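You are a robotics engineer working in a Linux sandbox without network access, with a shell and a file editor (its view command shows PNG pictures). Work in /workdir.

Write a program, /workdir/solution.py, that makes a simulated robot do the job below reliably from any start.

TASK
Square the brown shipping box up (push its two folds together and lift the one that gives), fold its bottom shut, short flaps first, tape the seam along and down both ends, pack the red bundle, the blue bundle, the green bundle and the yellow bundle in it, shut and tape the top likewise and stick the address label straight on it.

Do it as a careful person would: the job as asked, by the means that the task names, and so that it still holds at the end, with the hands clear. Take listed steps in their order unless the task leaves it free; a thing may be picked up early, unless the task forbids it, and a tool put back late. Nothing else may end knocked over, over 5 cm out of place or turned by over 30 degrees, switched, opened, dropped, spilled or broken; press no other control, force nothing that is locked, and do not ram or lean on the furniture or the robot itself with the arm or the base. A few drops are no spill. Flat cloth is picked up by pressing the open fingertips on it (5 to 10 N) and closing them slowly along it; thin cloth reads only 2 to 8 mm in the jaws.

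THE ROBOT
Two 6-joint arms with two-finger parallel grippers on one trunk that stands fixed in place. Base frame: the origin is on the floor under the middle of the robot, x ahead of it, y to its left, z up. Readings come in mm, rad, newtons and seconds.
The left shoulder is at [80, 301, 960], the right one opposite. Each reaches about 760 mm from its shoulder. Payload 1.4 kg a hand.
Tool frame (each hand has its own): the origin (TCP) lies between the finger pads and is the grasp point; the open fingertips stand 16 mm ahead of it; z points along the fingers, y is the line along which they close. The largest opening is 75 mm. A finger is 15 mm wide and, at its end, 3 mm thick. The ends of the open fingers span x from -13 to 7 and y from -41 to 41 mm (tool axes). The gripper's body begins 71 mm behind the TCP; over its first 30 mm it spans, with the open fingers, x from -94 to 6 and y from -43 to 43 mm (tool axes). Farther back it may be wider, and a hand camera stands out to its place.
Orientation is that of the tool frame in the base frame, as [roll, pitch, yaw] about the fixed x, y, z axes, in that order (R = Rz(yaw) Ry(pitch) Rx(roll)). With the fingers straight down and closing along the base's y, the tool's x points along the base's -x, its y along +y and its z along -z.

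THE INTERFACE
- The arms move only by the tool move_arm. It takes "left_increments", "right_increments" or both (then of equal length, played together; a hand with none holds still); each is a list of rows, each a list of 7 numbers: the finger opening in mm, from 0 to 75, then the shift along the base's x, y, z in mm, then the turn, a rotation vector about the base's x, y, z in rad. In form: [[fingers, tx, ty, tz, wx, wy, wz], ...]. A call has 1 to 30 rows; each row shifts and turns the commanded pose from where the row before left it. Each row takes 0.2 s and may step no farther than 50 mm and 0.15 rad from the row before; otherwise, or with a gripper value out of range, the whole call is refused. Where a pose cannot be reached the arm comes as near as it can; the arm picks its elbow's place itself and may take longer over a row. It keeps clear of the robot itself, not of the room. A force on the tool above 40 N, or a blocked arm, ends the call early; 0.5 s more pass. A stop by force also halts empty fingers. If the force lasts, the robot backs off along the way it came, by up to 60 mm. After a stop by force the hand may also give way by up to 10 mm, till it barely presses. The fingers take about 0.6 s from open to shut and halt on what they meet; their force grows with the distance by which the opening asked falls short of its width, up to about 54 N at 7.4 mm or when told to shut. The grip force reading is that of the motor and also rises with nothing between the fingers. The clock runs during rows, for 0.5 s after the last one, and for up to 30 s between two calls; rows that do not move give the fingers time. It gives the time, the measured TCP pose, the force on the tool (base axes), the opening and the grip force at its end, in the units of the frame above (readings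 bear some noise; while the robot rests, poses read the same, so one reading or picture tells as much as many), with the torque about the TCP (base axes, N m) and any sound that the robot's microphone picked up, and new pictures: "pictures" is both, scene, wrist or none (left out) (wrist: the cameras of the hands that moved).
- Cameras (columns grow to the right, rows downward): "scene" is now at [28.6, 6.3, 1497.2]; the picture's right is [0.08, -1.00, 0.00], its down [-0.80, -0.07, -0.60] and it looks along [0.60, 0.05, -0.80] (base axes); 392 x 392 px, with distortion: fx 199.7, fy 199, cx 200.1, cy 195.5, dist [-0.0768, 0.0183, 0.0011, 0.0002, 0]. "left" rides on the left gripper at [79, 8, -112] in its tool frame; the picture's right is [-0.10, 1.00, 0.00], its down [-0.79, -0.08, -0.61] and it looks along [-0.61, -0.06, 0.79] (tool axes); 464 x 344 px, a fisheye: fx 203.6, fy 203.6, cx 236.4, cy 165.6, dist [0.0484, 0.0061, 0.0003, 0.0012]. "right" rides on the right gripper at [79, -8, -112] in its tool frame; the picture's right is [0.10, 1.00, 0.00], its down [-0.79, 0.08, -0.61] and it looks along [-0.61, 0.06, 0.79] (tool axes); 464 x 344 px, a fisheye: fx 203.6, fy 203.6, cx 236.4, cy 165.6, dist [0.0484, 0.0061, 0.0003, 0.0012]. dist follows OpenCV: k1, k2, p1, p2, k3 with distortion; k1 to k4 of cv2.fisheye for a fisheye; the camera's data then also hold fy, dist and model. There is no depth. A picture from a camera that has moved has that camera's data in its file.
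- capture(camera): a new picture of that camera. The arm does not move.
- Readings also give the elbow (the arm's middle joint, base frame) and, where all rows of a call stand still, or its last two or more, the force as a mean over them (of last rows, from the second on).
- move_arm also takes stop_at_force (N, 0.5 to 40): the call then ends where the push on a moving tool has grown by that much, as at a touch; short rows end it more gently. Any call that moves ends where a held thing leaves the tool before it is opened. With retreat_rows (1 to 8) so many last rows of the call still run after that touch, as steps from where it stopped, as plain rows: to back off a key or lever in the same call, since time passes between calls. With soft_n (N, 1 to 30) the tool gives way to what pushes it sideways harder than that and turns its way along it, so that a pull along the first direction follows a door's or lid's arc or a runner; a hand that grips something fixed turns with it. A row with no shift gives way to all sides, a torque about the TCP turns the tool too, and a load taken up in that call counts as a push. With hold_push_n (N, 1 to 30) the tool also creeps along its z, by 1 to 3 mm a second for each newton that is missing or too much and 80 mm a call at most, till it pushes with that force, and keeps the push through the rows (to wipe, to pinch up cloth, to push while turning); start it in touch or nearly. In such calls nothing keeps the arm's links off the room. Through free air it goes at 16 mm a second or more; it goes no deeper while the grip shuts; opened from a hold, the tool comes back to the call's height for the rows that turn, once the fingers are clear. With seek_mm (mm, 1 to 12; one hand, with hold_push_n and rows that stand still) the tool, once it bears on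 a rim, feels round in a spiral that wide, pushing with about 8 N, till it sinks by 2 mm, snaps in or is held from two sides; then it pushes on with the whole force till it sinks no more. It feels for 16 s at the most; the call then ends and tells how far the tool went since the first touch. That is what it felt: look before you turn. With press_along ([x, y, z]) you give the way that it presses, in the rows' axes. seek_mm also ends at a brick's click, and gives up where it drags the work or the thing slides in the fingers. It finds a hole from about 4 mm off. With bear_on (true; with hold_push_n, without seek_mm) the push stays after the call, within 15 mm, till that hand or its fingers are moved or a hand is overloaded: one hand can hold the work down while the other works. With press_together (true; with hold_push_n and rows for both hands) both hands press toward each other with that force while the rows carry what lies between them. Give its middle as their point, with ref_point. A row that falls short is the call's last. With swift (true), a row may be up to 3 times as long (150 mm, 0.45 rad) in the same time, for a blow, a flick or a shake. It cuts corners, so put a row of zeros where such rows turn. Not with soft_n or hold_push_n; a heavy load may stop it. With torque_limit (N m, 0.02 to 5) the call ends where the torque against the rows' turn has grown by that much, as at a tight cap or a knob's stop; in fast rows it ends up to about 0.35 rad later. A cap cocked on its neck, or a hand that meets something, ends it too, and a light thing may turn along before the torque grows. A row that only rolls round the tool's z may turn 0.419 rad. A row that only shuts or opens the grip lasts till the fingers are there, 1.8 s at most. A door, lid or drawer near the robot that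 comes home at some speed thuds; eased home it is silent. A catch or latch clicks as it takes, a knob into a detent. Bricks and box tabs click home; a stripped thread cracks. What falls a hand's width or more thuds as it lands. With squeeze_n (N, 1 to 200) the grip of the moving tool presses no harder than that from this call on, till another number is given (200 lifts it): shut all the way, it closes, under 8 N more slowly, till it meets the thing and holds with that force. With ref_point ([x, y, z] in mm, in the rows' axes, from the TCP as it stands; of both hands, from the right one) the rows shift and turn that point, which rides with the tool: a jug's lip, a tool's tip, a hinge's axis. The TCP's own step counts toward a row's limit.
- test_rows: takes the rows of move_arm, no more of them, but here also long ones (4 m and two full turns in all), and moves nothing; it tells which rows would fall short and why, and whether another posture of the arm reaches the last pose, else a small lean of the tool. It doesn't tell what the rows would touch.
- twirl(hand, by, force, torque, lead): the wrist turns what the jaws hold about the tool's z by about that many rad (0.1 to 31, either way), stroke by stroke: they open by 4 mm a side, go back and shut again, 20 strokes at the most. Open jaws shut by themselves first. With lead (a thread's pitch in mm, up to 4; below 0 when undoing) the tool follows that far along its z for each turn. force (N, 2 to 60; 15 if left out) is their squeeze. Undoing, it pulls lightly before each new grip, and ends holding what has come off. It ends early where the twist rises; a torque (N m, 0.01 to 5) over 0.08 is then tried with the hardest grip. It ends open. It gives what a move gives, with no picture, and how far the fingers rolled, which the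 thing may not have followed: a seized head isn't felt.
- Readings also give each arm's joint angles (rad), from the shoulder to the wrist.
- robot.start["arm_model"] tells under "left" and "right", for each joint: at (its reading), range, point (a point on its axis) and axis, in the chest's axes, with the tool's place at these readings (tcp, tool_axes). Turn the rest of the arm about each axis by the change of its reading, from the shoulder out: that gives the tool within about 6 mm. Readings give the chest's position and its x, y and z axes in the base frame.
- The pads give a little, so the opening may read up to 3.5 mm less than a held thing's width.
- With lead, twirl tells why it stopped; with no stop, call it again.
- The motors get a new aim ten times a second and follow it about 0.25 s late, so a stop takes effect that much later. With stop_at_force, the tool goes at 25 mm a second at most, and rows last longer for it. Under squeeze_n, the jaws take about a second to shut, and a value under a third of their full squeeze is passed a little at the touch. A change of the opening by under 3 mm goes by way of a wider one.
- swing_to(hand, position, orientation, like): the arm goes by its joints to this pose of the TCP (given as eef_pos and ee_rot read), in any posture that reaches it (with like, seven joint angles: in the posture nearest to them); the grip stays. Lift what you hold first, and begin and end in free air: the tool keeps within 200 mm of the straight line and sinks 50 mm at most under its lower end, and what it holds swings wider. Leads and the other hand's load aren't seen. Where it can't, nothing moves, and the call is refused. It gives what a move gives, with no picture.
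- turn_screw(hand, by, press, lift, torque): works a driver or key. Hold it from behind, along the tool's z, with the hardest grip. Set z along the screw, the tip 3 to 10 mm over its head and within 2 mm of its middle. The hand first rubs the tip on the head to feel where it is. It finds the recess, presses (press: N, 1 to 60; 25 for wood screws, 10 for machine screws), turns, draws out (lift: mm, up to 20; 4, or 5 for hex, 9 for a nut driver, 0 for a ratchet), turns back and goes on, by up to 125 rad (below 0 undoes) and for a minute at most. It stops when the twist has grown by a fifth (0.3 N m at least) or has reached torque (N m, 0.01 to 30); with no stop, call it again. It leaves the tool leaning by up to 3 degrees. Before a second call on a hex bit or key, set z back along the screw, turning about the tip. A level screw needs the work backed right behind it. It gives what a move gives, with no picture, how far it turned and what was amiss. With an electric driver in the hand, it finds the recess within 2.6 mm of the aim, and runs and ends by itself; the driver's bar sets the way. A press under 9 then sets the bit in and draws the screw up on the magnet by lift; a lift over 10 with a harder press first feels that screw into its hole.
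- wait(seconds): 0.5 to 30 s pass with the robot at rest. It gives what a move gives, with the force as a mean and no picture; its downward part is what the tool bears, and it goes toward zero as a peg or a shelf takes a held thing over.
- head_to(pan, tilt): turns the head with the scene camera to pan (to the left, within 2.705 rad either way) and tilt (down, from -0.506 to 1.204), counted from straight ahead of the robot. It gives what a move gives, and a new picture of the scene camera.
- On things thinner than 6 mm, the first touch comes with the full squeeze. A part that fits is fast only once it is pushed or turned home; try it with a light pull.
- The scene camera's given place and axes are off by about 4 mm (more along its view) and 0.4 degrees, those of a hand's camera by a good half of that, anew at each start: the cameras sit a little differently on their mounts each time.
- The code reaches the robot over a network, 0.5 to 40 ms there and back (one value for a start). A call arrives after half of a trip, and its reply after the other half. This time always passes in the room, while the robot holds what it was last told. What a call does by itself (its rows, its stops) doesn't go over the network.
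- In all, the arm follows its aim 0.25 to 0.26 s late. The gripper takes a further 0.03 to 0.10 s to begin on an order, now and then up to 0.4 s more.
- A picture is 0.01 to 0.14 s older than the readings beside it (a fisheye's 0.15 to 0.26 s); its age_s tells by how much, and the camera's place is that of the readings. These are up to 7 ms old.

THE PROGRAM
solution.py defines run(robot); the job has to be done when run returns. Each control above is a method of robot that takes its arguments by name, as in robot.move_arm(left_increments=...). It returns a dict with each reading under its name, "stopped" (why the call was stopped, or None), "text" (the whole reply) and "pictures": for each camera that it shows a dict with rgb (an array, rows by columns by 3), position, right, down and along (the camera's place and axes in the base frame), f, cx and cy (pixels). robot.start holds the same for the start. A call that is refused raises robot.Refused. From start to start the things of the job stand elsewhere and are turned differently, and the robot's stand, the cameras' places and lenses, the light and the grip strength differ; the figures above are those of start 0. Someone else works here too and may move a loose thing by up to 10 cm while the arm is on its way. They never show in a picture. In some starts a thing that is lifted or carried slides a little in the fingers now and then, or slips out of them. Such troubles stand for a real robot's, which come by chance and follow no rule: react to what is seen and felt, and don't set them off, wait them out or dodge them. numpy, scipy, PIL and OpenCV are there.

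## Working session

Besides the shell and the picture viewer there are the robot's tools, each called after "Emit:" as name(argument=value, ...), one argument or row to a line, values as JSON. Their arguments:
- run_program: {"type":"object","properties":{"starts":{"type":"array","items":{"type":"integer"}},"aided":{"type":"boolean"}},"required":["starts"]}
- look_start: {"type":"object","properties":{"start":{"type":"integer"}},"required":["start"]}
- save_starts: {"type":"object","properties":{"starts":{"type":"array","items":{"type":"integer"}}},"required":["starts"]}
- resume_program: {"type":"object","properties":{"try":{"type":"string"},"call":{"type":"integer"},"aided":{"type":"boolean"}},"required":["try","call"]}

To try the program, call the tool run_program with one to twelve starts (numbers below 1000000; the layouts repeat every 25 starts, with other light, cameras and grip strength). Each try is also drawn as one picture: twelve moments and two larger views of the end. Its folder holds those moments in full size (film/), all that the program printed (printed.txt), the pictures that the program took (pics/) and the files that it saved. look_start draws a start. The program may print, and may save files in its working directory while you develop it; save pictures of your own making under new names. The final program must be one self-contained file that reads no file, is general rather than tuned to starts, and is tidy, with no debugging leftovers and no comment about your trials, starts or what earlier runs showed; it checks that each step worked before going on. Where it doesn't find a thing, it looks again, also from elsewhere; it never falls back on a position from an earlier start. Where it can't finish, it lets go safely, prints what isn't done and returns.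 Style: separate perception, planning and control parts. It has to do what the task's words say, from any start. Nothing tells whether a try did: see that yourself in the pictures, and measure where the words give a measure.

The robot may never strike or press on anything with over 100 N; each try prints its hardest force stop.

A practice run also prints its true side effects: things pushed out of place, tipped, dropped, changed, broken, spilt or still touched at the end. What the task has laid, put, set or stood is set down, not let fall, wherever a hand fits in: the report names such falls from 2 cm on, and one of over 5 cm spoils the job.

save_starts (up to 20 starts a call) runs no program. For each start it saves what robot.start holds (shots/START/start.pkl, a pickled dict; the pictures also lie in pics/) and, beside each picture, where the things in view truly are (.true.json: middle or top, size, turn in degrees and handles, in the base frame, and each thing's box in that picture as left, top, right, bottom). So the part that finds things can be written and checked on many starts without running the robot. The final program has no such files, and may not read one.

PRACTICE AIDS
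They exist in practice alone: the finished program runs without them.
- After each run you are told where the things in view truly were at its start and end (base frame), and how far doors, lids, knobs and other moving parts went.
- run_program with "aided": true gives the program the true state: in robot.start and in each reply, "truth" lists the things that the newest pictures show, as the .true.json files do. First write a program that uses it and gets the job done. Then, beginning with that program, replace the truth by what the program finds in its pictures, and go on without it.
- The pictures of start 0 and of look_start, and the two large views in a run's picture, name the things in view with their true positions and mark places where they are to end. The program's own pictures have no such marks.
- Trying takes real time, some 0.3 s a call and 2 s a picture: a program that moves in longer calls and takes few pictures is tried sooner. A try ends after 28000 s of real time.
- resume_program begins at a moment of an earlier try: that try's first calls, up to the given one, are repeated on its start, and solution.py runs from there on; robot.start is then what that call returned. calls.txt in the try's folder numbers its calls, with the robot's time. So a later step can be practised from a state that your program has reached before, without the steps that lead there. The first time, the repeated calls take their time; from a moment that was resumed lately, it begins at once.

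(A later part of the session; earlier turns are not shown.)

```bash
cd /workdir && cat src/d_planning.py src/e1_box.py
```

```text
# ============================================================================
# Planning: reach, clearance and routes
# ============================================================================
class Trouble(Exception):
    """A step can't be done or didn't work."""


class NoRoom(Trouble):
    """No plan was found; nothing has moved."""


class Spoilt(Trouble):
    """Trying again won't mend it."""


ROOMY = 25.0                        # more clearance than this is of no further use, mm
MM_PER_RAD = 160.0                  # makes a joint's slack comparable to a clearance


def clearance(points, radii, blocks):
    """The least distance between balls (last axis) and blocks."""
    least = np.full(points.shape[:-2], 3 * ROOMY)
    low, high = points.reshape(-1, 3).min(0) - 100, points.reshape(-1, 3).max(0) + 100
    for block in blocks:
        corners = block.corners()
        if (corners.max(0) > low).all() and (corners.min(0) < high).all():
            least = np.minimum(least, (block.distance(points) - radii).min(-1))
    return least


def arm_clearance(arm, track, blocks, width=None, held=None):
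    """How far the arm stays from the blocks, the robot's body and itself, at each posture of the track."""
    points, radii = arm.outline(track, width, held)
    hand = points[:, len(LIMB_RADII):]
    upper_arm = np.array([cdist(h, p[:6]).min() for h, p in zip(hand, points)]) - LIMB_RADII[0]
    return np.minimum(upper_arm, clearance(points[:, 3:], radii[3:], blocks + BODY))


def arms_apart(arm, track, other, other_track):
    (a, ra), (b, rb) = arm.outline(track), other.outline(other_track)
    b = np.broadcast_to(b, (len(a),) + b.shape[1:])
    return np.array([(cdist(p, q) - ra[:, None] - rb).min() for p, q in zip(a, b)]) - 10


class Sweep:
    """Tool poses that an arm has to reach without touching the blocks."""

    def __init__(self, arm, poses, width, blocks=(), held=(), allow=0.0, gain=1.0):
        self.arm, self.width, self.blocks, self.held = arm, width, list(blocks), held
        self.allow, self.gain = allow, gain     # for blocks that have to be approached closely
        self.track = arm.solve(np.array(poses), rough=True)

    def reach(self):
        return MM_PER_RAD * self.arm.chain.slack(self.track).min()

    def room(self):
        track = self.track - self.arm.sag(self.track)
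        return self.gain * (self.allow + arm_clearance(self.arm, track, self.blocks, self.width, self.held).min())


def best_few(options, count, least=3.0):
    """Of options (plan, cost, sweeps), those with the most reach and room to spare for their cost: (merit, plan)."""
    reached = [(min(ROOMY, *(s.reach() for s in sweeps)), cost, plan, sweeps) for plan, cost, sweeps in options]
    best, bar = [], -np.inf
    for spare, cost, plan, sweeps in sorted(reached, key=lambda r: r[1] - r[0]):
        for sweep in sweeps:
            if spare >= least and spare - cost > bar:
                spare = min(spare, sweep.room())
        if spare >= least and spare - cost > bar:
            best = sorted(best + [(spare - cost, plan)], key=lambda b: -b[0])[:count]
            bar = best[-1][0] if len(best) == count else bar
    return best


def choose(options, what):
    for _, plan in best_few(options, 1):
        return plan
    raise NoRoom(f"there is no room or reach to {what}")


def joint_track(arm, postures):
    """Straight through postures in joint space, in steps that fit a row."""
    track = [postures[0]]
    for a, b in zip(postures, postures[1:]):
        way = arm.pose_at(np.linspace(a, b, 9))
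        far, turn = 8 * np.max([gap(A, B) for A, B in zip(way, way[1:])], axis=0)
        track += list(np.linspace(a, b, 1 + math.ceil(max(1, far / 44, turn / 0.13, *np.abs(b - a) / 0.16)))[1:])
    return np.array(track)


def detours(arm, start, end):
    """Lists of via postures, the shortest first."""
    A, B = arm.pose_at(start), arm.pose_at(end)
    yield []
    for back, up in ((40, 0), (0, 50), (50, 50), (90, 20), (30, 110), (80, 130), (30, 200)):
        a, b = (arm.nearest(shifted(T, EZ * up - back * T[:3, 2])) for T in (A, B))
        yield from ([a], [b], [a, b])
    random = np.random.default_rng(0)
    for spread in np.linspace(0.15, 0.9, 250):
        a, b = (arm.nearest(shifted(T, (EZ * random.random() - T[:3, 2] * random.random()) * 90)) for T in (A, B))
        s = random.uniform(0.2, 0.8)
        middle = (1 - s) * a + s * b + spread * (random.normal(size=6) * 0.7 + (0, -0.5, -0.2, 0, 0, 0))
        yield [a, np.clip(middle, arm.chain.lo + 0.1, arm.chain.hi - 0.1), b]


def easing(arm, track, room):
    """By how much a track beats the clearance that it should gain on leaving its ends."""
    way = np.r_[0, np.cumsum(np.linalg.norm(np.diff(arm.pose_at(track)[:, :3, 3], axis=0), axis=1))]
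    wanted = np.minimum(ROOMY, np.minimum(min(room[0], 15) + 0.12 * way, min(room[-1], 15) + 0.12 * (way[-1] - way)))
    return (room - wanted).min() + 3


def route(arm, start, end, blocks, other=None, other_posture=None):
    """A joint track that keeps clear of the blocks and the other arm, or None."""
    for vias in detours(arm, start, end):
        track = joint_track(arm, [start, *vias, end])
        for probe in (track, resampled(track, 3 * len(track))):
            if easing(arm, probe, arm_clearance(arm, probe, blocks)) < 0:
                break
        else:
            if other is None or easing(arm, track, arms_apart(arm, track, other, other_posture[None])) >= 0:
                return track
    return None


def resampled(track, count):
    s = np.linspace(0, len(track) - 1, count)
    return np.column_stack([np.interp(s, np.arange(len(track)), joint) for joint in track.T])


def routes(arms, ends, blocks):
    """Stages ({arm: track}) that take the arms to their end postures: together if they can, else in turn."""
    left, right = (ends.get(arm, arm.aimed)[None] for arm in arms)
    if arms_apart(arms[0], left, arms[1], right)[0] < 0:
        raise NoRoom("the arms would meet")
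    if len(ends) == 2:
        tracks = {arm: route(arm, arm.aimed, end, blocks) for arm, end in ends.items()}
        if all(t is not None for t in tracks.values()):
            count = max(len(t) for t in tracks.values())
            (a, ta), (b, tb) = ((arm, resampled(t, count)) for arm, t in tracks.items())
            apart = arms_apart(a, ta, b, tb)
            if apart.min() >= min(ROOMY, apart[0] - 3, apart[-1] - 3):
                return [{a: ta, b: tb}]
    for first, second in (arms, arms[::-1]):
        stages = []
        for arm, other, posture in ((first, second, second.aimed), (second, first, ends.get(first, first.aimed))):
            if arm in ends:
                stages.append({arm: route(arm, arm.aimed, ends[arm], blocks, other, posture)})
                if stages[-1][arm] is None:
                    break
        else:
            return stages
    raise NoRoom("there is no free way for the " + " and the ".join(a.name for a in ends) + " arm")


# ============================================================================
# Planning: squaring and turning the box
# ============================================================================
FOLD_STOP = placed((-20, 207, -1), rx(-40) @ DOWN, TIP)     # the shut left hand at the flat box's left fold
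FOLD_FINGER = vec(0, -OPEN / 2, 16)                         # the right hand's fingertip behind the right fold


def fold_lift(shear, up=0.0):
    """The open right hand astride the right fold, in the flat box's frame, when the box is raised to that shear."""
    c, s = math.cos(rad(shear)), math.sin(rad(shear))
    point = (np.interp(shear, (30, 90), (-20, -8)), -35 - 170 * c - 4 * s,
             up + 170 * s - np.interp(shear, (14, 40), (5, 13)))
    return placed(point, ry(-np.interp(shear, (30, 90), (0, 30))) @ rx(13) @ DOWN, FOLD_FINGER)


class BoxPlanner(TablePlanner):
    """Adds what is done to the box as a whole."""

    def squaring(self):
        return Plan([Touch(self.left, shifted(FOLD_STOP, EY * 10), SHUT, (0, 5, 60)),
                     Touch(self.right, shifted(fold_lift(Carton.FLAT), EY * -10), OPEN, (0, 0, 70))])

    def squaring_place(self):
        """Where the flat box is best squared up."""
        now, fixed = self.scene.box.foot, self.scene.only(*self.FIXED)
        nearest = max(440, self.scene.places["table"][0, 3] + 100)
        options = []
        for x, y, yaw in product((0, 20, 40), range(-80, 101, 20), (0, 8)):
            foot = pose((nearest + x, y, TABLE), rz(yaw))
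            room = clearance(apply(np.array(between(now, foot, 6)), footprint(FLAT_BOX.parts)), 0, fixed)
            if room[1:].min() > min(room[0] - 1, 10):
                options.append((foot, 0.02 * gap(now, foot)[0] + 0.03 * (x + abs(y + 20)) + 0.3 * yaw, [
                    Sweep(self.left, [foot @ FOLD_STOP], SHUT, fixed),
                    Sweep(self.right, [foot @ fold_lift(a) for a in (2, 30, 60, 90, 115, 138)], OPEN, fixed)]))
        return choose(options, "square the box up")

    @property
    def folding_place(self):
        return pose((max(self.station[0], 458), -5, TABLE), rz(-81))

    def work_zone(self):
        """The part of the table that the box and the hands need once it is square."""
        return [Drum(self.station, (350, 350, 200)), Block(self.station + (20, 0, 0), (180, 480, 200)),
                Block(self.folding_place, (265, 195, 200))]

    def squaring_zone(self, foot):
        flat = [Block(frame, (290, 425, 200)) for frame in between(self.scene.box.foot, foot, 5)[1:]]
        hands = [Block(foot @ pose((-15, 265, 0)), (220, 120, 200)), Block(foot @ pose((0, -235, 0)), (180, 60, 200))]
        return flat + hands + self.turning_zone(foot @ FLAT_BOX.raised(90).foot)

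    @staticmethod
    def turning_zone(foot):
        return [Block(foot @ pose((-20, 0, 0)), (115, 630, 200))]

    def slide(self, foot):
        """Both hands press on the flat box and draw it to a place."""
        now = self.scene.box.foot
        way = between(now, foot, 5)

        def options(arm):
            for x, y, pitch, turn in product((0, -35), (110, 150), (20, 28, GRIPPING), (0, -25 * arm.side)):
                point = (x, y * arm.side, 11 - 3 * arm.side * y / 205)
                touch = Touch(arm, placed(point, rz(turn) @ ry(-pitch) @ DOWN, NAIL), 40)
                poses = [touch.at(now, 1), *(touch.at(frame) for frame in way), touch.at(foot, 1)]
                yield touch, 0.05 * (pitch + abs(x)), self.sweeps(arm, poses, touch.width, "box")

        return Plan([choose(options(arm), "slide the flat box") for arm in (self.left, self.right)], way[1:])

    def feet(self, yaw, aside=0.0):
        """Places at and about the station, with their costs."""
        return [(pose(self.station + (x, y + aside, 0), rz(yaw)), 0.2 * math.hypot(x, y))
                for x, y in ((0, 0), (-20, 0), (20, 0), (0, -30), (0, 30))]

    def turn(self, angle, feet):
        for _, plan in sorted(self.turns(self.scene.box, angle, feet), key=lambda o: -o[0]):
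            return plan
        raise NoRoom("there is no room or reach to turn the box")

    def turning_feet(self, ends):
        """Where the box could stand for a quarter turn."""
        return [(foot, cost) for foot, cost in self.feet(0) + self.feet(0, aside=70)
                if any(self.turns(self.scene.box.changed(foot=foot), 90, ends))]

    def turns(self, box, angle, feet):
        """Ways (merit, plan) to squeeze the box, tip it away from the robot by the angle, and set it on a foot.

        The hands take it near the side that goes up, so that it hangs right even if it pivots on the fingertips.
        """
        depth, half, _ = np.abs(box.stance) @ (box.LENGTH, box.WIDTH, box.HEIGHT - box.CARD) / 2
        middle = apply(box.middle, EZ * 13.5 * ((box.lower == box.SHUT) * 2.3 - (box.upper == box.SHUT)))
        if angle:
            middle -= (min(60, depth - 15), 0, 4)
        shares = np.linspace(0, 1, 7)
        for (foot, cost), pivot in product(feet, (0, 10, 20) if angle else [0]):
            boxes = [box.changed(foot=blend(box.foot, foot, s), stance=ry(angle * s) @ box.stance) for s in shares]
            resting = [b.foot @ b.middle @ inv(box.middle) @ placed(middle, ry(-pivot * s), middle)
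                       for b, s in zip(boxes, shares)]
            way = [box.foot, *(shifted(frame, EZ * 14 * (angle > 0)) for frame in resting), resting[-1]]
            best = [best_few(self.squeezes(arm, middle + EY * half * arm.side, way, angle), 1)
                    for arm in (self.left, self.right)]
            room = clearance(apply(np.array(way[2:]), footprint(box.parts)), 0, self.scene.blocks("box", "table")).min()
            if all(best) and room > 3:
                (a, left), (b, right) = best[0][0], best[1][0]
                yield min(a, b, room) - cost - pivot / 2, Plan([left, right], way[1:], boxes[-1].settled())

    def squeezes(self, arm, point, way, angle):
        manners = [(pitch, -EX, NAIL, abs(pitch - 23)) for pitch in (10, 15, 19, 23, 27, 33, 42, 55)]
        if not angle:
            manners += [(pitch, EX, KNUCKLE, 0) for pitch in (30, 45, 60, 75, 90)]
        for slant, (pitch, camera, edge, cost) in product((20, 27, GRIPPING), manners):
            fingers = (math.sin(rad(slant)), -arm.side * math.cos(rad(slant)), 0)
            axes = ry(pitch) @ rx(3 * arm.side * (angle > 0)) @ aim(fingers, camera)
            touch = Touch(arm, placed(point, axes, edge), 20 if angle else 66, (0, 30 * arm.side, 0))
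            poses = [touch.at(way[0], 1), *(touch.at(frame) for frame in way), touch.at(way[-1], 1)]
            yield touch, 0.1 * (abs(slant - 31) + (cost if angle else 90 - pitch)), [
                *self.sweeps(arm, poses, touch.width, "box"),
                Sweep(arm, poses[1:2], touch.width, self.scene.only("box"), allow=ROOMY)]
```

```bash
cd /workdir && cat src/e2_top.py src/f_control.py
```

```text
# ============================================================================
# Planning: flaps, tape, packing and the label
# ============================================================================
def folding(box, k, turn, angle):
    """Shut fingers on the outside of flap k, in the frame of the box's foot."""
    pitch = np.interp(angle, (0, 90, 135, 150), (60, 42, 25, 19)) if k < 2 else np.interp(angle, (0, 90), (60, 50))
    axes = box.HINGES[k][:3, :3] @ rz(180 + turn) @ ry(-pitch) @ DOWN
    point = apply(box.flap(k, angle), (2, -28 * (k == 0), 66))
    return placed(point, axes, (np.interp(angle, (30, 50), (-13, 6)), 0, 16))


def straddling(box, pitch, angle):
    """The open left hand: its right fingertip is on the left long flap, the other comes down beside the wall."""
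    return placed(apply(box.flap(2, angle), (2, 0, 61)), rx(-25) @ ry(-pitch) @ DOWN, RIGHT_NAIL)


def pinching(box, k, aside, turn, pitch, angle):
    """The jaws on flap k, that far along it from its middle."""
    return box.flap(k, angle) @ pose((0, aside, 61), rz(turn) @ ry(-pitch) @ DOWN)


def rolling(box, along_seam, height, tilt):
    """The tape gun, with its roller that far toward the robot from the lid's middle, and that high over it."""
    return placed(apply(box.lid, (-along_seam, 0, height)), ry(tilt) @ rx(90), ROLLER)


def label_grasp(turn, pitch=0.0):
    """The right hand's jaws over and under the label's near end, in the label's frame."""
    return placed((-36, -10 - 0.3 * turn, 0), ry(pitch) @ rz(turn) @ aim(EX, EY), KNUCKLE)


def laying(box, side, slope, height):
    """The label's frame, when its near end is that high over the lid and its far end dips to its place."""
    ahead = 102 - math.sqrt(102 ** 2 - min(height, 55) ** 2)
    return box.foot @ placed(apply(box.lid, (ahead - 45, side, height)), ry(slope), -45 * EX)


class Planner(BoxPlanner):
    SLOTS = ((42, 12, 0), (-30, -5, 0), (42, 12, 1), (-30, -5, 1))      # a bundle's y in the box, its tilt, its layer

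    def flaps(self, jobs):
        """Hands fold flaps in: {arm: (flap, start angle, end angle)}. The result is each one's pose for an angle."""
        box = self.scene.box

        def options(arm, k, start, end):
            if k == 2:
                width, manners = OPEN, [(partial(straddling, box, pitch), pitch - 30) for pitch in (12, 20, 30, 40)]
            else:
                width, manners = SHUT, [(partial(folding, box, k, turn * arm.side), turn - 15 * (k > 1))
                                        for turn in (0, 15, 28, 38)]
            for posing, odd in manners:
                touch = Touch(arm, posing(start), width, box.flap(k, start)[:3, 0] * 25)
                poses = [box.foot @ posing(angle) for angle in np.linspace(start, end, 6)]
                yield (touch, k, posing), 0.2 * abs(odd), self.sweeps(arm, [touch.at(box.foot, 1), *poses], width, "box")

        chosen = [choose(options(arm, *job), "fold the flaps") for arm, job in jobs.items()]
        return Plan([touch for touch, *_ in chosen], result={touch.arm: manner for touch, *manner in chosen})

    def swing(self, foot, bends):
        """The left hand pinches a flap and swings the box by it. With bends, it first bends the left long flap to one."""
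        box, options = self.scene.box, []
        grips = [(2, 103, -90, pitch, 34, 1.5 * abs(pitch - 66)) for pitch in (66, 56, 74) if box.upper[1]]
        if not (bends and grips):
            grips += [(k, aside, turn, pitch, 70, 0.2 * pitch + 0.1 * abs(aside) + 3 * k)
                      for k, aside, turn, pitch in product([2] if bends else range(4), (0, 45, -45), (90, -90), (0, 15, 30))
                      if not box.upper[k] and (k > 1 or not aside)]
        for k, *manner, width, cost in grips:
            start, posing = box.upper[k], partial(pinching, box, k, *manner)
            touch = Touch(self.left, posing(start), width, -55 * posing(start)[:3, 2] + EZ * 15 * (width > 50))
            for held in bends or [start]:
                after = box.bent(k, max(0.56 * held, start)).changed(foot=foot)
                way = [*(box.foot @ posing(angle) for angle in np.linspace(start, held, 5)),
                       *(frame @ posing(np.clip(held, 0, 51)) for frame in between(box.foot, foot, 6)),
                       foot @ posing(after.upper[k])]
                way.append(way[-1] @ inv(touch.local) @ touch.at(pose(), 1))
                options.append((Plan([touch], way, after), cost - 2 * abs(held - start),
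                                self.sweeps(self.left, [touch.at(box.foot, 1), *way], width, "box")))
        return choose(options, "turn the box by a flap")

    def hold(self, beside=False):
        """The left hand holds both long flaps down at their near end, or just the box, beside the seam."""
        box, options = self.scene.box, []
        ways = product((0, -30), [68], (-70, -58, -45), (55, 62)) if beside else product([-78], [0], (-25, -15), (42, 50))
        for x, y, turn, pitch in ways:
            local = box.lid @ placed((x, y, 0), rz(turn) @ ry(-pitch) @ DOWN, NAIL)
            touch = Touch(self.left, local, *((45, (0, 0, 30)) if beside else (OPEN, (0, 0, 70))))
            options.append((Plan([touch]), 0.1 * (turn + pitch - x),
                            self.sweeps(self.left, touch.way_in(box.foot), touch.width, "box")))
        return choose(options, "hold the box")

    def parting(self):
        """From the foot of the tape's near end, the gun draws away till the tape parts."""
        box, arm, options = self.scene.box, self.right, []
        for far, aside, tilt in product((175, 200, 225), (-135, -105), (55, 70, 85)):
            guns = [rolling(box, 160, -58, 42), shifted(rolling(box, far, -40, tilt), EY * aside)]
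            way = between(*(box.foot @ gun @ arm.grasp for gun in guns), 4)
            if math.hypot(far - 124, aside) > 135:
                options.append((way, 0.05 * tilt, [Sweep(arm, way, arm.width, self.scene.blocks("table"), None, allow=8)]))
        return best_few(options, 1, -np.inf)[0][1]

    def lowering(self, grasp):
        """Options for taking the next bundle down into the box: tool poses in the frame of the box's foot.

        The bundles go to the far end, so that the near short flap can be creased down past them.
        """
        y, tilt, layer = self.SLOTS[len(self.scene.packed)]
        foot, inside = self.scene.box.foot, self.scene.only("box", *self.scene.packed)
        for pitch, lean in product((0, -8), (0, 12, 22)):
            axes = rx(tilt) @ ry(-pitch) @ rz(0 if grasp[0, 0] < 0 else 180)
            height = 8 + 34 * layer - (PARTS["red"][0].corners() @ axes[2]).min()
            down = pose((34, y, height), axes) @ grasp
            top = pose(down[:3, 3] + (0, -0.4 * y, 200 - 34 * layer), ry(-lean) @ down[:3, :3])
            way = between(top, shifted(down, EZ * 15), 5) + [shifted(down, EX * (6 + 14 * layer))]
            poses = [foot @ T for T in way]
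            yield way, 0.1 * lean - 0.4 * pitch, [
                Sweep(self.left, poses, 50, inside, allow=12),
                Sweep(self.left, poses[:-1], 45, inside, [PARTS["red"][0].at(inv(grasp))], allow=10)]

    def take_for_packing(self, name):
        return choose(((Plan([touch]), cost - merit, sweeps) for merit, touch in self.grasps(name, (18, 24), (4,))
                       for _, cost, sweeps in self.lowering(touch.local)), f"pack the {NAMES[name]}")

    @property
    def packing_place(self):
        return pose((max(425, self.scene.places["table"][0, 3] + 105), 90, TABLE), rz(-25))

    def gun_returns(self, home):
        return [(nudged(home, x, y, 0), 0.3 * math.hypot(x, y)) for x, y in product((-18, 0, 18), (-22, 0, 22))
                if self.room_at(footprint(PARTS["gun"]), [nudged(home, x, y, 0)], self.scene.blocks("gun", "table")) > 6]

    def peeling(self, turn):
        feeder = self.scene.frame("feeder")
        for pitch in (15, 22, 28, 35, 42):
            local = label_grasp(turn, pitch)
            touch = Touch(self.right, local, 26, -30 * local[:3, 2])
            poses = touch.way_in(feeder)
            yield touch, 0.5 * (pitch - 15), [
                *self.sweeps(self.right, poses + [shifted(poses[-1], EZ * 80)], touch.width, "feeder"),
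                Sweep(self.right, poses, touch.width, self.scene.only("feeder")[:1], allow=4, gain=5)]

    def sticking(self, box, turn):
        for side, slope in product((-44, 44), (19, 26, 33)):
            poses = [laying(box, side, slope, h) @ label_grasp(turn) for h in (90, 50, 15)]
            poses.append(shifted(poses[-1], -50 * unit(poses[-1][:3, 2] * (1, 1, 0))))
            yield (side, slope), 0.5 * (slope - 19), [
                *self.sweeps(self.right, poses, 8, "box"),
                Sweep(self.right, poses[2:], 8, [part.at(box.foot) for part in box.parts], gain=4)]

    def label_plans(self, box):
        """Ways to take the label and lay it on this box: (merit, plan). The result is the grasp, side and slope."""
        return [(min(a, b) - 0.2 * abs(turn - 35), Plan([touch], result=(label_grasp(turn), *manner)))
                for turn in (20, 30, 38, 45, 52, 60) for b, manner in best_few(self.sticking(box, turn), 1)
                for a, touch in best_few(self.peeling(turn), 1)]

    def take_label(self):
        for _, plan in sorted(self.label_plans(self.scene.box), key=lambda p: -p[0]):
            return plan
        raise NoRoom("there is no room or reach to take the label and lay it on the box")

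    def label_feet(self):
        """Where the box could stand for labelling."""
        return [(foot, cost) for foot, cost in self.feet(0, aside=70) + self.feet(-20, aside=70)
                if self.label_plans(self.scene.box.changed(foot=foot))]

    def smoothing(self, x, y):
        """The left hand's fingertips on the lid."""
        return Touch(self.left, self.scene.box.lid @ placed((x, y, 0), rz(-65) @ ry(-GRIPPING) @ DOWN, NAIL), 24, (0, 0, 30))


# ============================================================================
# Control
# ============================================================================
class Arm:
    """One arm: its calibrated kinematics, its readings and what it was last told."""
    FLEX = np.radians([0, 0.055, 0.02, 0.45, 0, 0])      # unsensed bending, rad per N m
    PLAY = np.radians([0, 0, 0, 0, 0.3, 0.45])           # play that a load takes up
    LAG = vec(5, 7, 10, 10, 11, 10) / 1000               # how far friction lets a joint trail,
    LOAD_LAG = vec(1.5, 1.5, 1.5, 6, 6, 6) / 1000        # and by how much more for each N m
    DROOP = vec(0, 2, 5, 0, 0, 0) / 1000
    STIFFNESS = vec(80, 80, 80, 10, 10, 10)              # N m per rad

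    def __init__(self, name, model, reply):
        self.name = name
        self.side = 1 if name == "left" else -1
        self.chain = Chain(model, np.array(reply["chest position"]))
        self.offsets, self.shift, self.mount = np.zeros(6), np.zeros(3), np.eye(4)
        self.carry(None)
        self.push_point = TIP
        self.trim = np.zeros(6)
        self.read(reply)
        self.grip = min(self.width, OPEN)
        self.rebase()

    def read(self, reply):
        n = self.name
        self.q = np.array(reply[n + "_joint angles"])[Chain.USED]
        self.reported = pose(reply[n + "_eef_pos"], Rotation.from_euler("xyz", reply[n + "_ee_rot"]).as_matrix())
        self.force = np.array(reply.get(n + "_mean force", reply[n + "_ft_force"]))
        self.width = reply[n + "_grip_width"]

    def carry(self, thing, grasp=None, load=None):
        """Note what the hand holds: its name, the tool's pose in its frame, and its middle and weight."""
        self.thing, self.grasp = thing, grasp
        self.held = [part.at(inv(grasp)) for part in PARTS[thing]] if thing else []
        self.load = load and (apply(inv(grasp), load[0]), load[1])

    @property
    def idle(self):
        return not (self.thing or self.push.any())

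    @property
    def burdened(self):
        return bool(self.load) and self.load[1] > 2

    def rebase(self):
        """Take the arm's aim to be where it now stands."""
        self.aimed, self.trend = self.q.copy(), np.zeros(6)
        self.push = self.pushing = EASE     # force to exert, in base axes, and how far it has been built up
        self.told = self.chain.forward(self.q)[0]

    def torques(self, q, own=True):
        T, points, axes = self.chain.forward(q)
        weights = [((T @ (*self.load[0], 1))[..., :3], self.load[1], 6)] if self.load else []
        if own:
            weights += [((T @ (-40, 0, -110, 1))[..., :3], 8.8, 6), (points[..., 4, :], 3.9, 4),
                        (points[..., 3, :], 5.9, 3), (points[..., 2, :], 12.8, 2)]
        torque = np.zeros(np.shape(q))
        for place, newtons, joints in weights:
            lever = (place[..., None, :] - points) / 1000
            torque += newtons * (lever[..., 0] * axes[..., 1] - lever[..., 1] * axes[..., 0]) * (np.arange(6) < joints)
        return torque

    def sag(self, q):
        torque = self.torques(q)
        return self.FLEX * torque + self.PLAY * np.tanh(torque / 0.1)

    def yielding(self, q, arrived):
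        """How far beyond q the motors have to aim in order to get there, or to stay once friction helps."""
        T, points, axes = self.chain.forward(q)
        pushing = np.cross(axes, apply(T, self.push_point) - points) @ self.pushing / 1000
        bearing_up = pushing - self.torques(q, own=False)
        trend = -0.6 * np.tanh(bearing_up / 0.2) if arrived else self.trend
        friction = (self.LAG + self.LOAD_LAG * np.abs(pushing - self.torques(q))) * trend
        return self.trim - self.DROOP + friction + bearing_up / self.STIFFNESS

    def pose_at(self, q):
        return pose(self.shift) @ self.chain.forward(q + self.offsets + self.sag(q))[0]

    @property
    def pose(self):
        return self.pose_at(self.q)

    @property
    def goal(self):
        return self.pose_at(self.aimed)

    def solve(self, T, rough=False):
        """Joint readings that put the true tool at T; out of range if there are none."""
        q = self.chain.inverse(pose(-self.shift) @ T) - self.offsets
        return q if rough else q - self.sag(q)

    def nearest(self, T):
        return np.clip(self.solve(T), self.chain.lo + 0.03, self.chain.hi - 0.03)

    def outline(self, track, width=None, held=None):
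        """Middles and radii of balls that outline the arm, the hand and what it holds, for each posture."""
        T, points, axes = self.chain.forward(track + self.offsets + self.sag(track))
        local = np.vstack([hand_outline(round(self.width if width is None else width)),
                           *(p.filling() for p in (self.held if held is None else held))])
        middles = np.concatenate([limb_outline(points, axes, self.chain.sense), apply(T, local)], -2)
        return middles + self.shift, np.r_[LIMB_RADII, np.zeros(len(local))]

    def row(self, q, push=None, arrived=False):
        """The next row of a move, so that the joints come to rest at q."""
        if push is not None:
            self.push = push
        self.trend = np.clip(self.trend + (q - self.aimed) / 0.006, -1, 1)
        self.trim = self.trim * math.exp(-np.abs(q - self.aimed).max() / 0.5)
        self.aimed = q
        change = self.push - self.pushing
        self.pushing = self.pushing + change * min(1, 3.0 / max(np.linalg.norm(change), 0.1))
        ahead = np.clip(q + self.yielding(q, arrived), self.chain.lo, self.chain.hi)
        T, before = self.chain.forward(ahead)[0], self.told
        far, turn = gap(before, T)
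        self.told = T = blend(before, T, min(1, 49 / max(far, 1), 0.147 / max(turn, 0.01)))
        return [float(v) for v in (self.grip, *(T[:3, 3] - before[:3, 3]), *rotvec(T[:3, :3] @ before[:3, :3].T))]


class Rig:
    """Both arms and the cameras, in true (calibrated) coordinates."""

    def __init__(self, robot, scene):
        self.robot, self.scene = robot, scene
        self.arms = {h: Arm(h, robot.start["arm_model"][h], robot.start) for h in HANDS}
        self.left, self.right = self.arms["left"], self.arms["right"]
        self.head_mount = np.eye(4)
        self.reply, self.heard, self.adrift, self.rested = robot.start, "", set(), True

    def note(self, reply):
        self.heard += str(reply.get("heard") or "")
        if "left_eef_pos" in reply:
            self.reply = reply
            for arm in self.arms.values():
                arm.read(reply)
        return reply

    def adopt(self, calibration):
        self.head_mount = calibration.error(calibration.result("scene"))
        for name, arm in self.arms.items():
            arm.offsets, arm.shift, mount = np.split(calibration.result(name), (6, 9))
            arm.mount = calibration.error(mount)

    def turn_head(self, pan):
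        self.note(self.robot.head_to(pan=pan, tilt=0.99))
        self.wait(0.5)

    def view(self, camera, show_held=False):
        if camera != "scene" and not self.rested:       # its pictures come late, and would show the arm still swinging
            self.wait(0.5)
        view = View(self.note(self.robot.capture(camera=camera))["pictures"][camera], camera)
        if camera == "scene":
            view.pose = view.nominal @ self.head_mount
        else:
            arm = self.arms[camera]
            view.q, view.nominal = arm.q + arm.sag(arm.q), inv(arm.reported) @ view.pose
            view.pose = arm.pose @ view.nominal @ arm.mount
        for arm in self.arms.values():
            view.hide(*arm.outline(arm.q, held=() if show_held else None))
        return view

    def play(self, tracks, rest=0, **options):
        """Run tracks ({arm: [(joints, push), ...]}) together."""
        count = max(len(t) for t in tracks.values()) + rest
        for first in range(0, count, 28):
            part = {a: [t[min(i, len(t) - 1)] for i in range(first, min(first + 28, count))] for a, t in tracks.items()}
            stopped, aims = self.send(part, **options)
            if stopped and "blocked;" in stopped and any(a.burdened for a in self.arms.values()):
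                stopped, _ = self.send({arm: [end] * 6 for arm, end in aims.items()})   # its sag may pass for a block
            if stopped:
                raise Trouble(f"the robot stopped a move ({stopped})")

    def send(self, tracks, **options):
        """One call. Tells why it was stopped, if it was, and where the arms were to end."""
        rows = {arm: [arm.row(*stop) for stop in track] for arm, track in tracks.items()}
        if any(arm.burdened for arm in tracks):
            for arm in tracks:
                rows[arm] += [arm.row(arm.aimed), arm.row(arm.aimed, arrived=arm.burdened)]
        aims = {arm: (arm.aimed, arm.push) for arm in self.arms.values()}
        reply = self.note(self.robot.move_arm(**{a.name + "_increments": r for a, r in rows.items()}, **options))
        self.rested = False
        stopped = reply["stopped"] or ("out of reach" if "hand out of reach" in reply["text"] else None)
        if stopped:
            self.adrift = set(self.arms.values())
            for arm in self.adrift:
                if f"({arm.name} hand): the held thing left" in stopped:
                    arm.carry(None)
                arm.rebase()
        return stopped, aims

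    def anchor(self):
        """Rows count from the robot's commanded pose, which a stop leaves uncertain: set it outright."""
        for arm in sorted(self.adrift, key=lambda a: a.side):
            with suppress(self.robot.Refused):
                turn = Rotation.from_matrix(arm.told[:3, :3]).as_euler("xyz")
                reply = self.robot.swing_to(hand=arm.name, position=arm.told[:3, 3].tolist(), orientation=turn.tolist(),
                                            like=list(self.reply[arm.name + "_joint angles"]))
                if not self.note(reply)["stopped"]:
                    self.adrift.remove(arm)

    def move(self, paths, step=30.0, **options):
        """Straight lines through {arm: stop or stops}, by step mm a row. A stop is a pose or (pose, push)."""
        stops = {a: [(a.goal, a.push)] for a in paths}
        for arm, path in paths.items():
            for stop in path if isinstance(path, list) else [path]:
                stops[arm].append(stop if isinstance(stop, tuple) else (stop, stops[arm][-1][1]))
        tracks = {a: [] for a in paths}
        for k in range(1, max(len(p) for p in stops.values())):
            legs = {a: (*p[min(k - 1, len(p) - 1)], *p[min(k, len(p) - 1)]) for a, p in stops.items()}
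            far, turn, harder = np.max([(*gap(A, B), np.linalg.norm(b - a)) for A, a, B, b in legs.values()], axis=0)
            count = max(1, math.ceil(max(far / step, turn / min(0.12, step / 200), harder / 3)))
            for arm, (A, push_a, B, push_b) in legs.items():
                for s in np.arange(1, count + 1) / count:
                    q = arm.solve(blend(A, B, s))
                    if arm.chain.slack(q) < -0.1:
                        raise Trouble(f"the {arm.name} arm can't reach {B[:3, 3].round()}")
                    tracks[arm].append((np.clip(q, arm.chain.lo, arm.chain.hi), (1 - s) * push_a + s * push_b))
        self.play(tracks, **options)

    def withdraw(self, arm, *shifts):
        """Stop pushing, and go through places shifted from here, or as near to them as the joints allow."""
        way = [arm.pose_at(arm.nearest(shifted(arm.goal, shift))) for shift in shifts]
        self.move({arm: [(arm.goal, EASE), *way]}, 20)

    def travel(self, goals, without=()):
        """Go to tool poses ({arm: pose}) by a way that touches nothing."""
        self.anchor()
        ends = {arm: arm.solve(T) for arm, T in goals.items() if np.greater(gap(arm.goal, T), (1, 0.01)).any()}
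        for arm, q in ends.items():
            if arm.chain.slack(q) < -0.05:
                raise NoRoom(f"the {arm.name} arm can't reach {goals[arm][:3, 3].round()}")
        for stage in routes((self.left, self.right), ends, self.scene.blocks(*without)):
            self.play({arm: list(zip(track[1:])) for arm, track in stage.items()}, rest=1)

    def jaws(self, widths, rows=3, **options):
        for arm, width in widths.items():
            arm.grip = float(width)
        self.play({a: [(a.aimed,)] * rows for a in widths}, **options)

    def press(self, pushes, rest=1):
        """Change the pushes ({arm: force}) on the spot."""
        self.move({arm: (arm.goal, push) for arm, push in pushes.items()}, rest=rest)

    def wait(self, seconds):
        self.note(self.robot.wait(seconds=seconds))
        self.rested = True

    def settle(self, *arms, within=2.0, rounds=2):
        """In free air: take out what the arms still lie off their goals."""
        for _ in range(rounds):
            off = [a for a in arms if max(np.multiply(gap(a.pose, a.goal), (1, 120))) > within]
            if not off:
                return
            for arm in off:
                arm.trim = arm.trim + 0.8 * (arm.aimed - arm.q)
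            self.play({a: [(a.aimed,)] for a in off})
```

```bash
cd /workdir && cat exp/harness.py exp/j.py mk.py brief.py part.sh fk.sh fkall.sh ed.py
```

```text
# ---- development harness (never part of the final program) ----
import pickle, sys, traceback, base64, time as _time
np.set_printoptions(precision=1, suppress=True, linewidth=170)
class Proxy:
    def __init__(s,robot):
        s._r=robot; s.start=dict(robot.start); s.start.setdefault('arm_model',MODEL); s.Refused=robot.Refused; s.log=[]; s.truth={}; s.n=N0; s.rig=None; s.job=None; s._keep(robot.start,'start',{})
    def _keep(s,r,name,kw):
        s.seen={}
        for t in r.get('truth',[]) or []: s.seen[t['name'].replace('brown shipping box','').strip() or 'box']=t
        s.truth.update(s.seen); s.log.append(dict(r,call=name,kw=kw,n=s.n,real=_time.time()))
    def state(s):
        if s.rig is None: return None
        st={h:{k:v for k,v in a.__dict__.items() if k!='chain'} for h,a in s.rig.arms.items()}; st['head']=s.rig.head_mount; st['scene']=s.rig.scene.__dict__
        if s.job is not None: st['eyes']={k:v for k,v in s.job.eyes.__dict__.items() if k not in('rig','scene')}
        st['job']={k:v for k,v in s.job.__dict__.items() if k not in('rig','left','right','robot','scene','eyes','plan','arms')} if s.job is not None else {}
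        return pickle.dumps(_plain(st))
    def mark(s):
        if 'state' not in s.log[-1]: s.log[-1]['state']=s.state()
    def __getattr__(s,name):
        f=getattr(s._r,name)
        def g(**kw):
            s.mark(); s.n+=1
            r=f(**kw); s._keep(r,name,kw)
            if r.get('stopped'): print(f'  [{s.n}] STOP',r['stopped'])
            for l in r['text'].split('\n'):
                if not l.startswith(('left_','right_','time','chest','head','left joints allow','right joints allow','pictures','truth','camera')) and l.strip() and name!='capture': print(f'  [{s.n}] !',l[:200])
            return r
        return g
def _plain(x):
    if isinstance(x,dict): return {k:_plain(v) for k,v in x.items()}
    if isinstance(x,(list,tuple)): return type(x)(_plain(v) for v in x)
    if type(x).__name__ in globals() and hasattr(x,'__dict__'): return {'__class':type(x).__name__,**_plain(x.__dict__)}
    return x
def _rich(x):
    if isinstance(x,dict):
        d={k:_rich(v) for k,v in x.items() if k!='__class'}
        if '__class' not in x: return d
        c=globals()[x['__class']]; o=c.__new__(c); o.__dict__.update(d); return o
    if isinstance(x,(list,tuple)): return type(x)(_rich(v) for v in x)
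    return x
CAL={0:dict(left=([-.49,-.55,.11,1.71,-.85,-5.49],[8.5,-3.8,1.5]),right=([.06,-.25,.41,-.21,.59,2.06],[-1,.6,2.5])),
     2:dict(left=([-.47,-.08,-.59,-3.37,-.81,-1.26],[-14.7,0,6.9]),right=([.18,-.34,0,-3.26,1.57,-1.94],[-12.7,3.7,6.2])),
     6:dict(left=([.17,-.42,.82,1.95,.43,-.94],[13.6,.2,3.6]),right=([-.17,-.12,-.74,1.98,-.4,-.58],[7.8,2,2.5]))}
def devrig(P,cal=None,job=None):
    g=job.rig if job else Rig(P,Scene()); P.rig=g; P.job=job
    if cal is not None:
        for h,a in g.arms.items(): a.offsets=np.radians(CAL[cal][h][0]); a.shift=vec(*CAL[cal][h][1])
    if STATE:
        st=_rich(pickle.loads(base64.b64decode(STATE)))
        for h,a in g.arms.items(): a.__dict__.update(st[h])
        g.head_mount=st['head']; g.scene.__dict__.update(st.get('scene',{}))
        if job: job.__dict__.update(st['job']); job.eyes.__dict__.update(st.get('eyes',{}))
    return g
def snap(tag='',*cams):
    P=PROXY; seen={}
    for c in cams or ('scene',):
        P.capture(camera=c); P.log[-1]['tag']=tag; seen.update(P.seen)
    out=[]
    for k,t in sorted(seen.items()):
        if 'now' in t: out.append(''.join(w[0] for w in k.replace('back','k').split())+'=%.0f'%t['now'])
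        elif k=='box': out.append(f"box{t['centre']} yaw{t['yaw']} tilt{t['tilt']}")
    print(f'[{P.n}] t={P.rig.reply["time"]} {tag}:',' '.join(out))
def true_blocks(T=None):
    T=T or PROXY.truth; out={'table':Block(pose((650,0,720)),(900,1500,40))}
    for k,t in T.items():
        if 'bundle' in k or k=='label feeder': out[k]=Block(pose(t['centre'],rz(t['yaw'])),t['size'])
        elif 'flap' in k:
            d=unit(np.subtract(t['centre'],t['pivot'])); out[k]=Block(pose(t['centre'],aim(d,t['axis'])),(164 if k[0] in 'lr' else 234,4,86))
        elif 'wall' in k:
            d=unit(np.subtract(t['centre'],t['pivot'])); out[k]=Block(pose(t['centre'],aim(d,t['axis'])),(101,4,170 if k[0] in 'lr' else 240))
        elif k=='blue tape gun' and t['centre'][2]<775:
            G=pose(t['handles'][0],rz(t['yaw'])); out['roll']=Block(G@pose((129,27,0)),(100,100,58)); out['handle']=Block(G,(122,22,32))
    return out
def near(limit=6):
    for h,a in PROXY.rig.arms.items():
        loc=hand_outline(round(a.width)); pts=apply(a.pose,loc)
        o=[f'{k}:{d.min():.0f}@{loc[d.argmin()].round()}' for k,b in true_blocks().items() for d in [b.distance(pts)] if d.min()<limit]
        if o: print('   near',h,*o)
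def where(tag=''):
    g=PROXY.rig
    print(f'[{PROXY.n}] {tag}',*[f"| {h[0]} {a.pose[:3,3]} e{a.pose[:3,3]-a.goal[:3,3]} r{rotvec(a.pose[:3,:3]@a.goal[:3,:3].T)*57.3} F{a.force} w{a.width}" for h,a in g.arms.items()])
_row=Arm.row
def _marked(a,*q,**k): PROXY.mark(); return _row(a,*q,**k)
Arm.row=_marked
def run(robot):
    global PROXY
    P=PROXY=Proxy(robot); old=sys.stdout; sys.stdout=open('out.txt','w',buffering=1); t0=_time.time()
    try: main(P)
    except BaseException: traceback.print_exc(file=sys.stdout)
    finally:
        P.mark(); print('END call',P.n,'real',round(_time.time()-t0),'cpu',round(_time.process_time()))
        for r in P.log:
            r['pictures']={c:dict(p,rgb=cv2.imencode('.jpg',p['rgb'],[1,96,cv2.IMWRITE_JPEG_SAMPLING_FACTOR,cv2.IMWRITE_JPEG_SAMPLING_FACTOR_444])[1]) for c,p in (r.get('pictures') or {}).items()}
        pickle.dump(P.log,open('log.pkl','wb')); sys.stdout=old
def boxpose():
    T=PROXY.truth; f=vec(*T['box']['centre']); k=vec(*T['back wall']['centre'])
    return (f+k)/2, wrap(T['box']['yaw'],180)
ROL=vec(235,-30,0)
def gun(c,s,a,h,th):
    u=-s*math.cos(rad(th))-EZ*math.sin(rad(th)); v=-s*math.sin(rad(th))+EZ*math.cos(rad(th))
    return placed(c+s*a+EZ*h,np.column_stack([u,v,np.cross(u,v)]),ROL)
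def gunpose(P):
    t=P.truth['blue tape gun']; print('   gun',{k:t[k] for k in('centre','yaw','tilt','handles','foot_top_z')})
def tell(name):
    t=PROXY.seen.get(name) or dict(PROXY.truth[name],stale=1); print('   ',name,*[f'{k}={t[k]}' for k in('centre','size','yaw','tilt','foot_top_z','stale') if k in t])
def true_frame(name):
    T=PROXY.seen
    if name+' bundle' in T: t=T[name+' bundle']; return pose(t['centre'],rz(t['yaw']+180))
    if name=='gun' and 'blue tape gun' in T: t=T['blue tape gun']; return placed(t['centre'],rz(t['yaw']),(87,19,0))
    if name=='feeder' and 'address label' in T: t=T['address label']; return pose(t['centre'],rz(t['yaw']+90))
    if name=='box':
        for a,b in(('box','back wall'),('left wall','right wall')):
            if a in T and b in T: return pose((vec(*T[a]['centre'])+T[b]['centre'])/2,rz(PROXY.truth['box']['yaw']))
def angles():
    return ' '.join(''.join(w[0] for w in k.replace('back','k').split()[:2])+'%.0f'%t['now'] for k,t in sorted(PROXY.seen.items()) if 'now' in t and abs(t['now'])>2 and k not in('back wall','right wall'))+(' tilt%d'%PROXY.seen['box']['tilt'] if 'box' in PROXY.seen else '')
_find=Eyes.find
def _found(e,name,views,*a,**k):
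    b=e.scene.frame(name) if e.scene.knows(name) else None
    ok=_find(e,name,views,*a,**k); T=true_frame(name); s=''
    if ok:
        A=e.scene.frame(name)
        if b is not None and name!='box' and gap(A,b)[0]<3 and len(views)==1: return ok
        s=f'{A[:2,3].round().astype(int)} {bearing(A[:3,0]):.0f}'+('' if b is None else f' moved{gap(A,b)[0]:.0f}')
        if T is not None: s+=f' err{np.r_[(A-T)[:2,3],wrap(bearing(A[:3,0])-bearing(T[:3,0]),90 if name=="box" else 360)].round().astype(int)}'
    if VERBOSE or not ok: print(f'[{PROXY.n}] see{len(views)} {name}',s or 'NOT FOUND',angles() if name=='box' else '')
    return ok
Eyes.find=_found; VERBOSE=False
def jobrun(P,first=0,last=99,after=None):
    global VERBOSE
    job=Job(P); devrig(P,job=job)
    for k,(what,step,*args) in enumerate(job.steps()):
        if first<=k<=last:
            VERBOSE=k>0; print(f'== {k} {what} [{P.n}] t={job.rig.reply["time"]:.0f}'); job.attempt(step,*args,tries=TRIES)
            if after: after(job,k)
    return job
TRIES=3
_sh=Eyes.shear
def _s(e,*a):
    r=_sh(e,*a); print(f'[{PROXY.n}] shear {r:.0f}',angles()); return r
Eyes.shear=_s
def main(P):
    jobrun(P,FIRST,LAST,after=lambda job,k:k>1 and snap(str(k)))
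_tp=Eyes.tape
def _t(e,*a):
    r=_tp(e,*a); print(f'[{PROXY.n}] tape',''.join('.#'[int(x)] for x in r)); return r
Eyes.tape=_t
# usage: mk.py exp/file.py [try call]   -> builds solution.py (dev build)
import sys,glob,pickle,base64
src=''.join(open(f).read() for f in sorted(glob.glob('/workdir/src/*.py')))
st,n0='',0
if len(sys.argv)>2:
    d=sorted(glob.glob(f'/workdir/runs/{sys.argv[2]}*'))[0]; n0=int(sys.argv[3])
    st=base64.b64encode([r for r in pickle.load(open(d+'/log.pkl','rb')) if r['n']==n0][0]['state']).decode()
s=src+open('/workdir/exp/model.py').read()+f'FIRST={int((sys.argv+[0]*3)[4])}\nLAST={int((sys.argv+[99]*5)[5])}\nN0={n0}\nSTATE={st!r}\n'+open('/workdir/exp/harness.py').read()+open(sys.argv[1]).read()
compile(s,'solution.py','exec'); open('/workdir/solution.py','w').write(s)
# brief.py [run] [tail]: step calls, troubles and the last lines of each try
import sys,glob,re,os
n=sys.argv[1] if len(sys.argv)>1 and sys.argv[1]!='-' else sorted(os.listdir('/workdir/runs'))[-1][:3]; tail=int(sys.argv[2]) if len(sys.argv)>2 else 8
for d in sorted(glob.glob(f'/workdir/runs/{n}*')):
    L=[re.sub(r' +',' ',l.rstrip()).replace('[ ','[').replace(' ]',']') for l in open(d+'/out.txt')]
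    print('##',d.split('/')[-1],' '.join(m[1]+'@'+m[2] for l in L for m in [re.match(r'== (\d+).*\[(\d+)\]',l)] if m))
    tb=[m[1] for l in L for m in [re.search(r'File "solution.py", line \d+, in (\S+)',l)] if m][4:]
    i=next((k for k,l in enumerate(L) if l.startswith('Traceback')),None)
    if i is not None: L=L[:i]+['>'.join(tb)]+L[-2:]
    L=[l for l in L if 'heard: rip' not in l and '! stopped' not in l and 'see1' not in l and 'stops so far' not in l]; last=''
    for k,l in enumerate(L):
        m=re.search(r'\[(\d+)\]',l); last=m[0] if m else last
        if k>=len(L)-tail or re.search(r'^Trying|^Not |^Giv|^NOTE|\] ! (?!heard: snap)|tape .*(#\.|\.#)|moved([4-9]\d|\d\d\d)',l): print(('' if m else last)+l[:190])
# part.sh RUN STEP [width]: that step's printed lines
sed -n "/^== $2 /,/^== $(($2+1)) /p" runs/$1/out.txt | grep -v "File\|^    \|stops so far\|heard: rip\|! stopped" | sed 's/  */ /g' | cut -c1-${3:-150}
# compact fake: only failures and unusual warnings
cd /workdir; python3 fake.py "$@" 2>&1 | sed "s/ [pd]:[a-z]*//g; s/'fold[0-9]*.fold:apart': -[1-4],\? \?//; s/'[a-z_0-9.]*:.slack': -1,\? \?//g" | grep -v "ok \({}\)\? t=" | tail -${T:-30}
cd /workdir; (sh fk.sh 0$1 2$1 3$1 4$1 5$1 6$1 7$1 > tmp/fk1.txt & sh fk.sh 1$1 8$1 9$1 10$1 11$1 12$1 13$1 14$1 > tmp/fk2.txt; wait); cat tmp/fk1.txt tmp/fk2.txt
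import glob
def path(f): return glob.glob('/workdir/src/'+f+'*')[0] if '/' not in f else '/workdir/'+f
def sub(f,*pairs):
    s=open(path(f)).read()
    for a,b in zip(pairs[::2],pairs[1::2]):
        assert a in s,(f,a); s=s.replace(a,b,1)
    open(path(f),'w').write(s)
def span(f,a,b,new):
    """replace from a up to (not including) b"""
    s=open(path(f)).read(); i=s.index(a); j=s.index(b,i+1) if b else len(s); open(path(f),'w').write(s[:i]+new+s[j:])
def method(f,name,new):
    """replace a def (any indentation)"""
    import re
    s=open(path(f)).read(); m=re.search(r'^( *)def '+name+r'\(',s,re.M); e=re.compile(r'\n+(?= {0,%d}\S)|\n*\Z'%len(m[1])).search(s,m.end())
    open(path(f),'w').write(s[:m.start()]+new.strip('\n')+s[e.start():])
```

```bash
cd /workdir && ls runs | tail -22; for r in 053_start0 055_start8 055_start4; do echo "## $r"; grep -n "moved[2-9][0-9]\|moved[0-9][0-9][0-9]\|^==" runs/$r/out.txt | grep -v "box" | sed 's/  */ /g' | cut -c1-120 | head -30; done
```

```text
048_start7
049_start10
049_start7
050_start10
051_start10
052_start10
052_start5
052_start7
053_start0
053_start2
053_start3
053_start4
053_start6
053_start8
054_start6
055_start0
055_start2
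055_start3
055_start4
055_start6
055_start8
056_start3
## 053_start0
1:== 0 looking the table over [0] t=0
2:== 1 making room [24] t=38
22:== 4 folding the bottom shut [115] t=184
34:== 5 taping the bottom [155] t=253
56:[207] see1 blue [397 535] 92 moved68 err[ -7 0 -175] 
65:== 7 packing the red bundle [259] t=455
74:== 8 packing the blue bundle [302] t=513
79:== 9 packing the green bundle [327] t=546
84:[361] see1 green [569 296] -141 moved24 err[13 15 -4] 
85:[364] see2 green [548 281] -137 moved26 err[-8 0 0] 
89:== 10 packing the yellow bundle [385] t=620
94:== 11 folding the top shut [411] t=652
## 055_start8
1:== 0 looking the table over [0] t=0
2:== 1 making room [30] t=42
8:[69] see1 blue [407 402] 5 moved86 err[ 3 -7 1] 
29:== 4 folding the bottom shut [173] t=250
42:== 5 taping the bottom [213] t=320
73:== 7 packing the red bundle [311] t=512
84:== 8 packing the blue bundle [374] t=595
89:== 9 packing the green bundle [398] t=626
94:== 10 packing the yellow bundle [426] t=661
101:== 11 folding the top shut [471] t=716
131:== 12 taping the top [575] t=881
## 055_start4
1:== 0 looking the table over [0] t=0
2:== 1 making room [30] t=44
25:== 4 folding the bottom shut [162] t=254
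```

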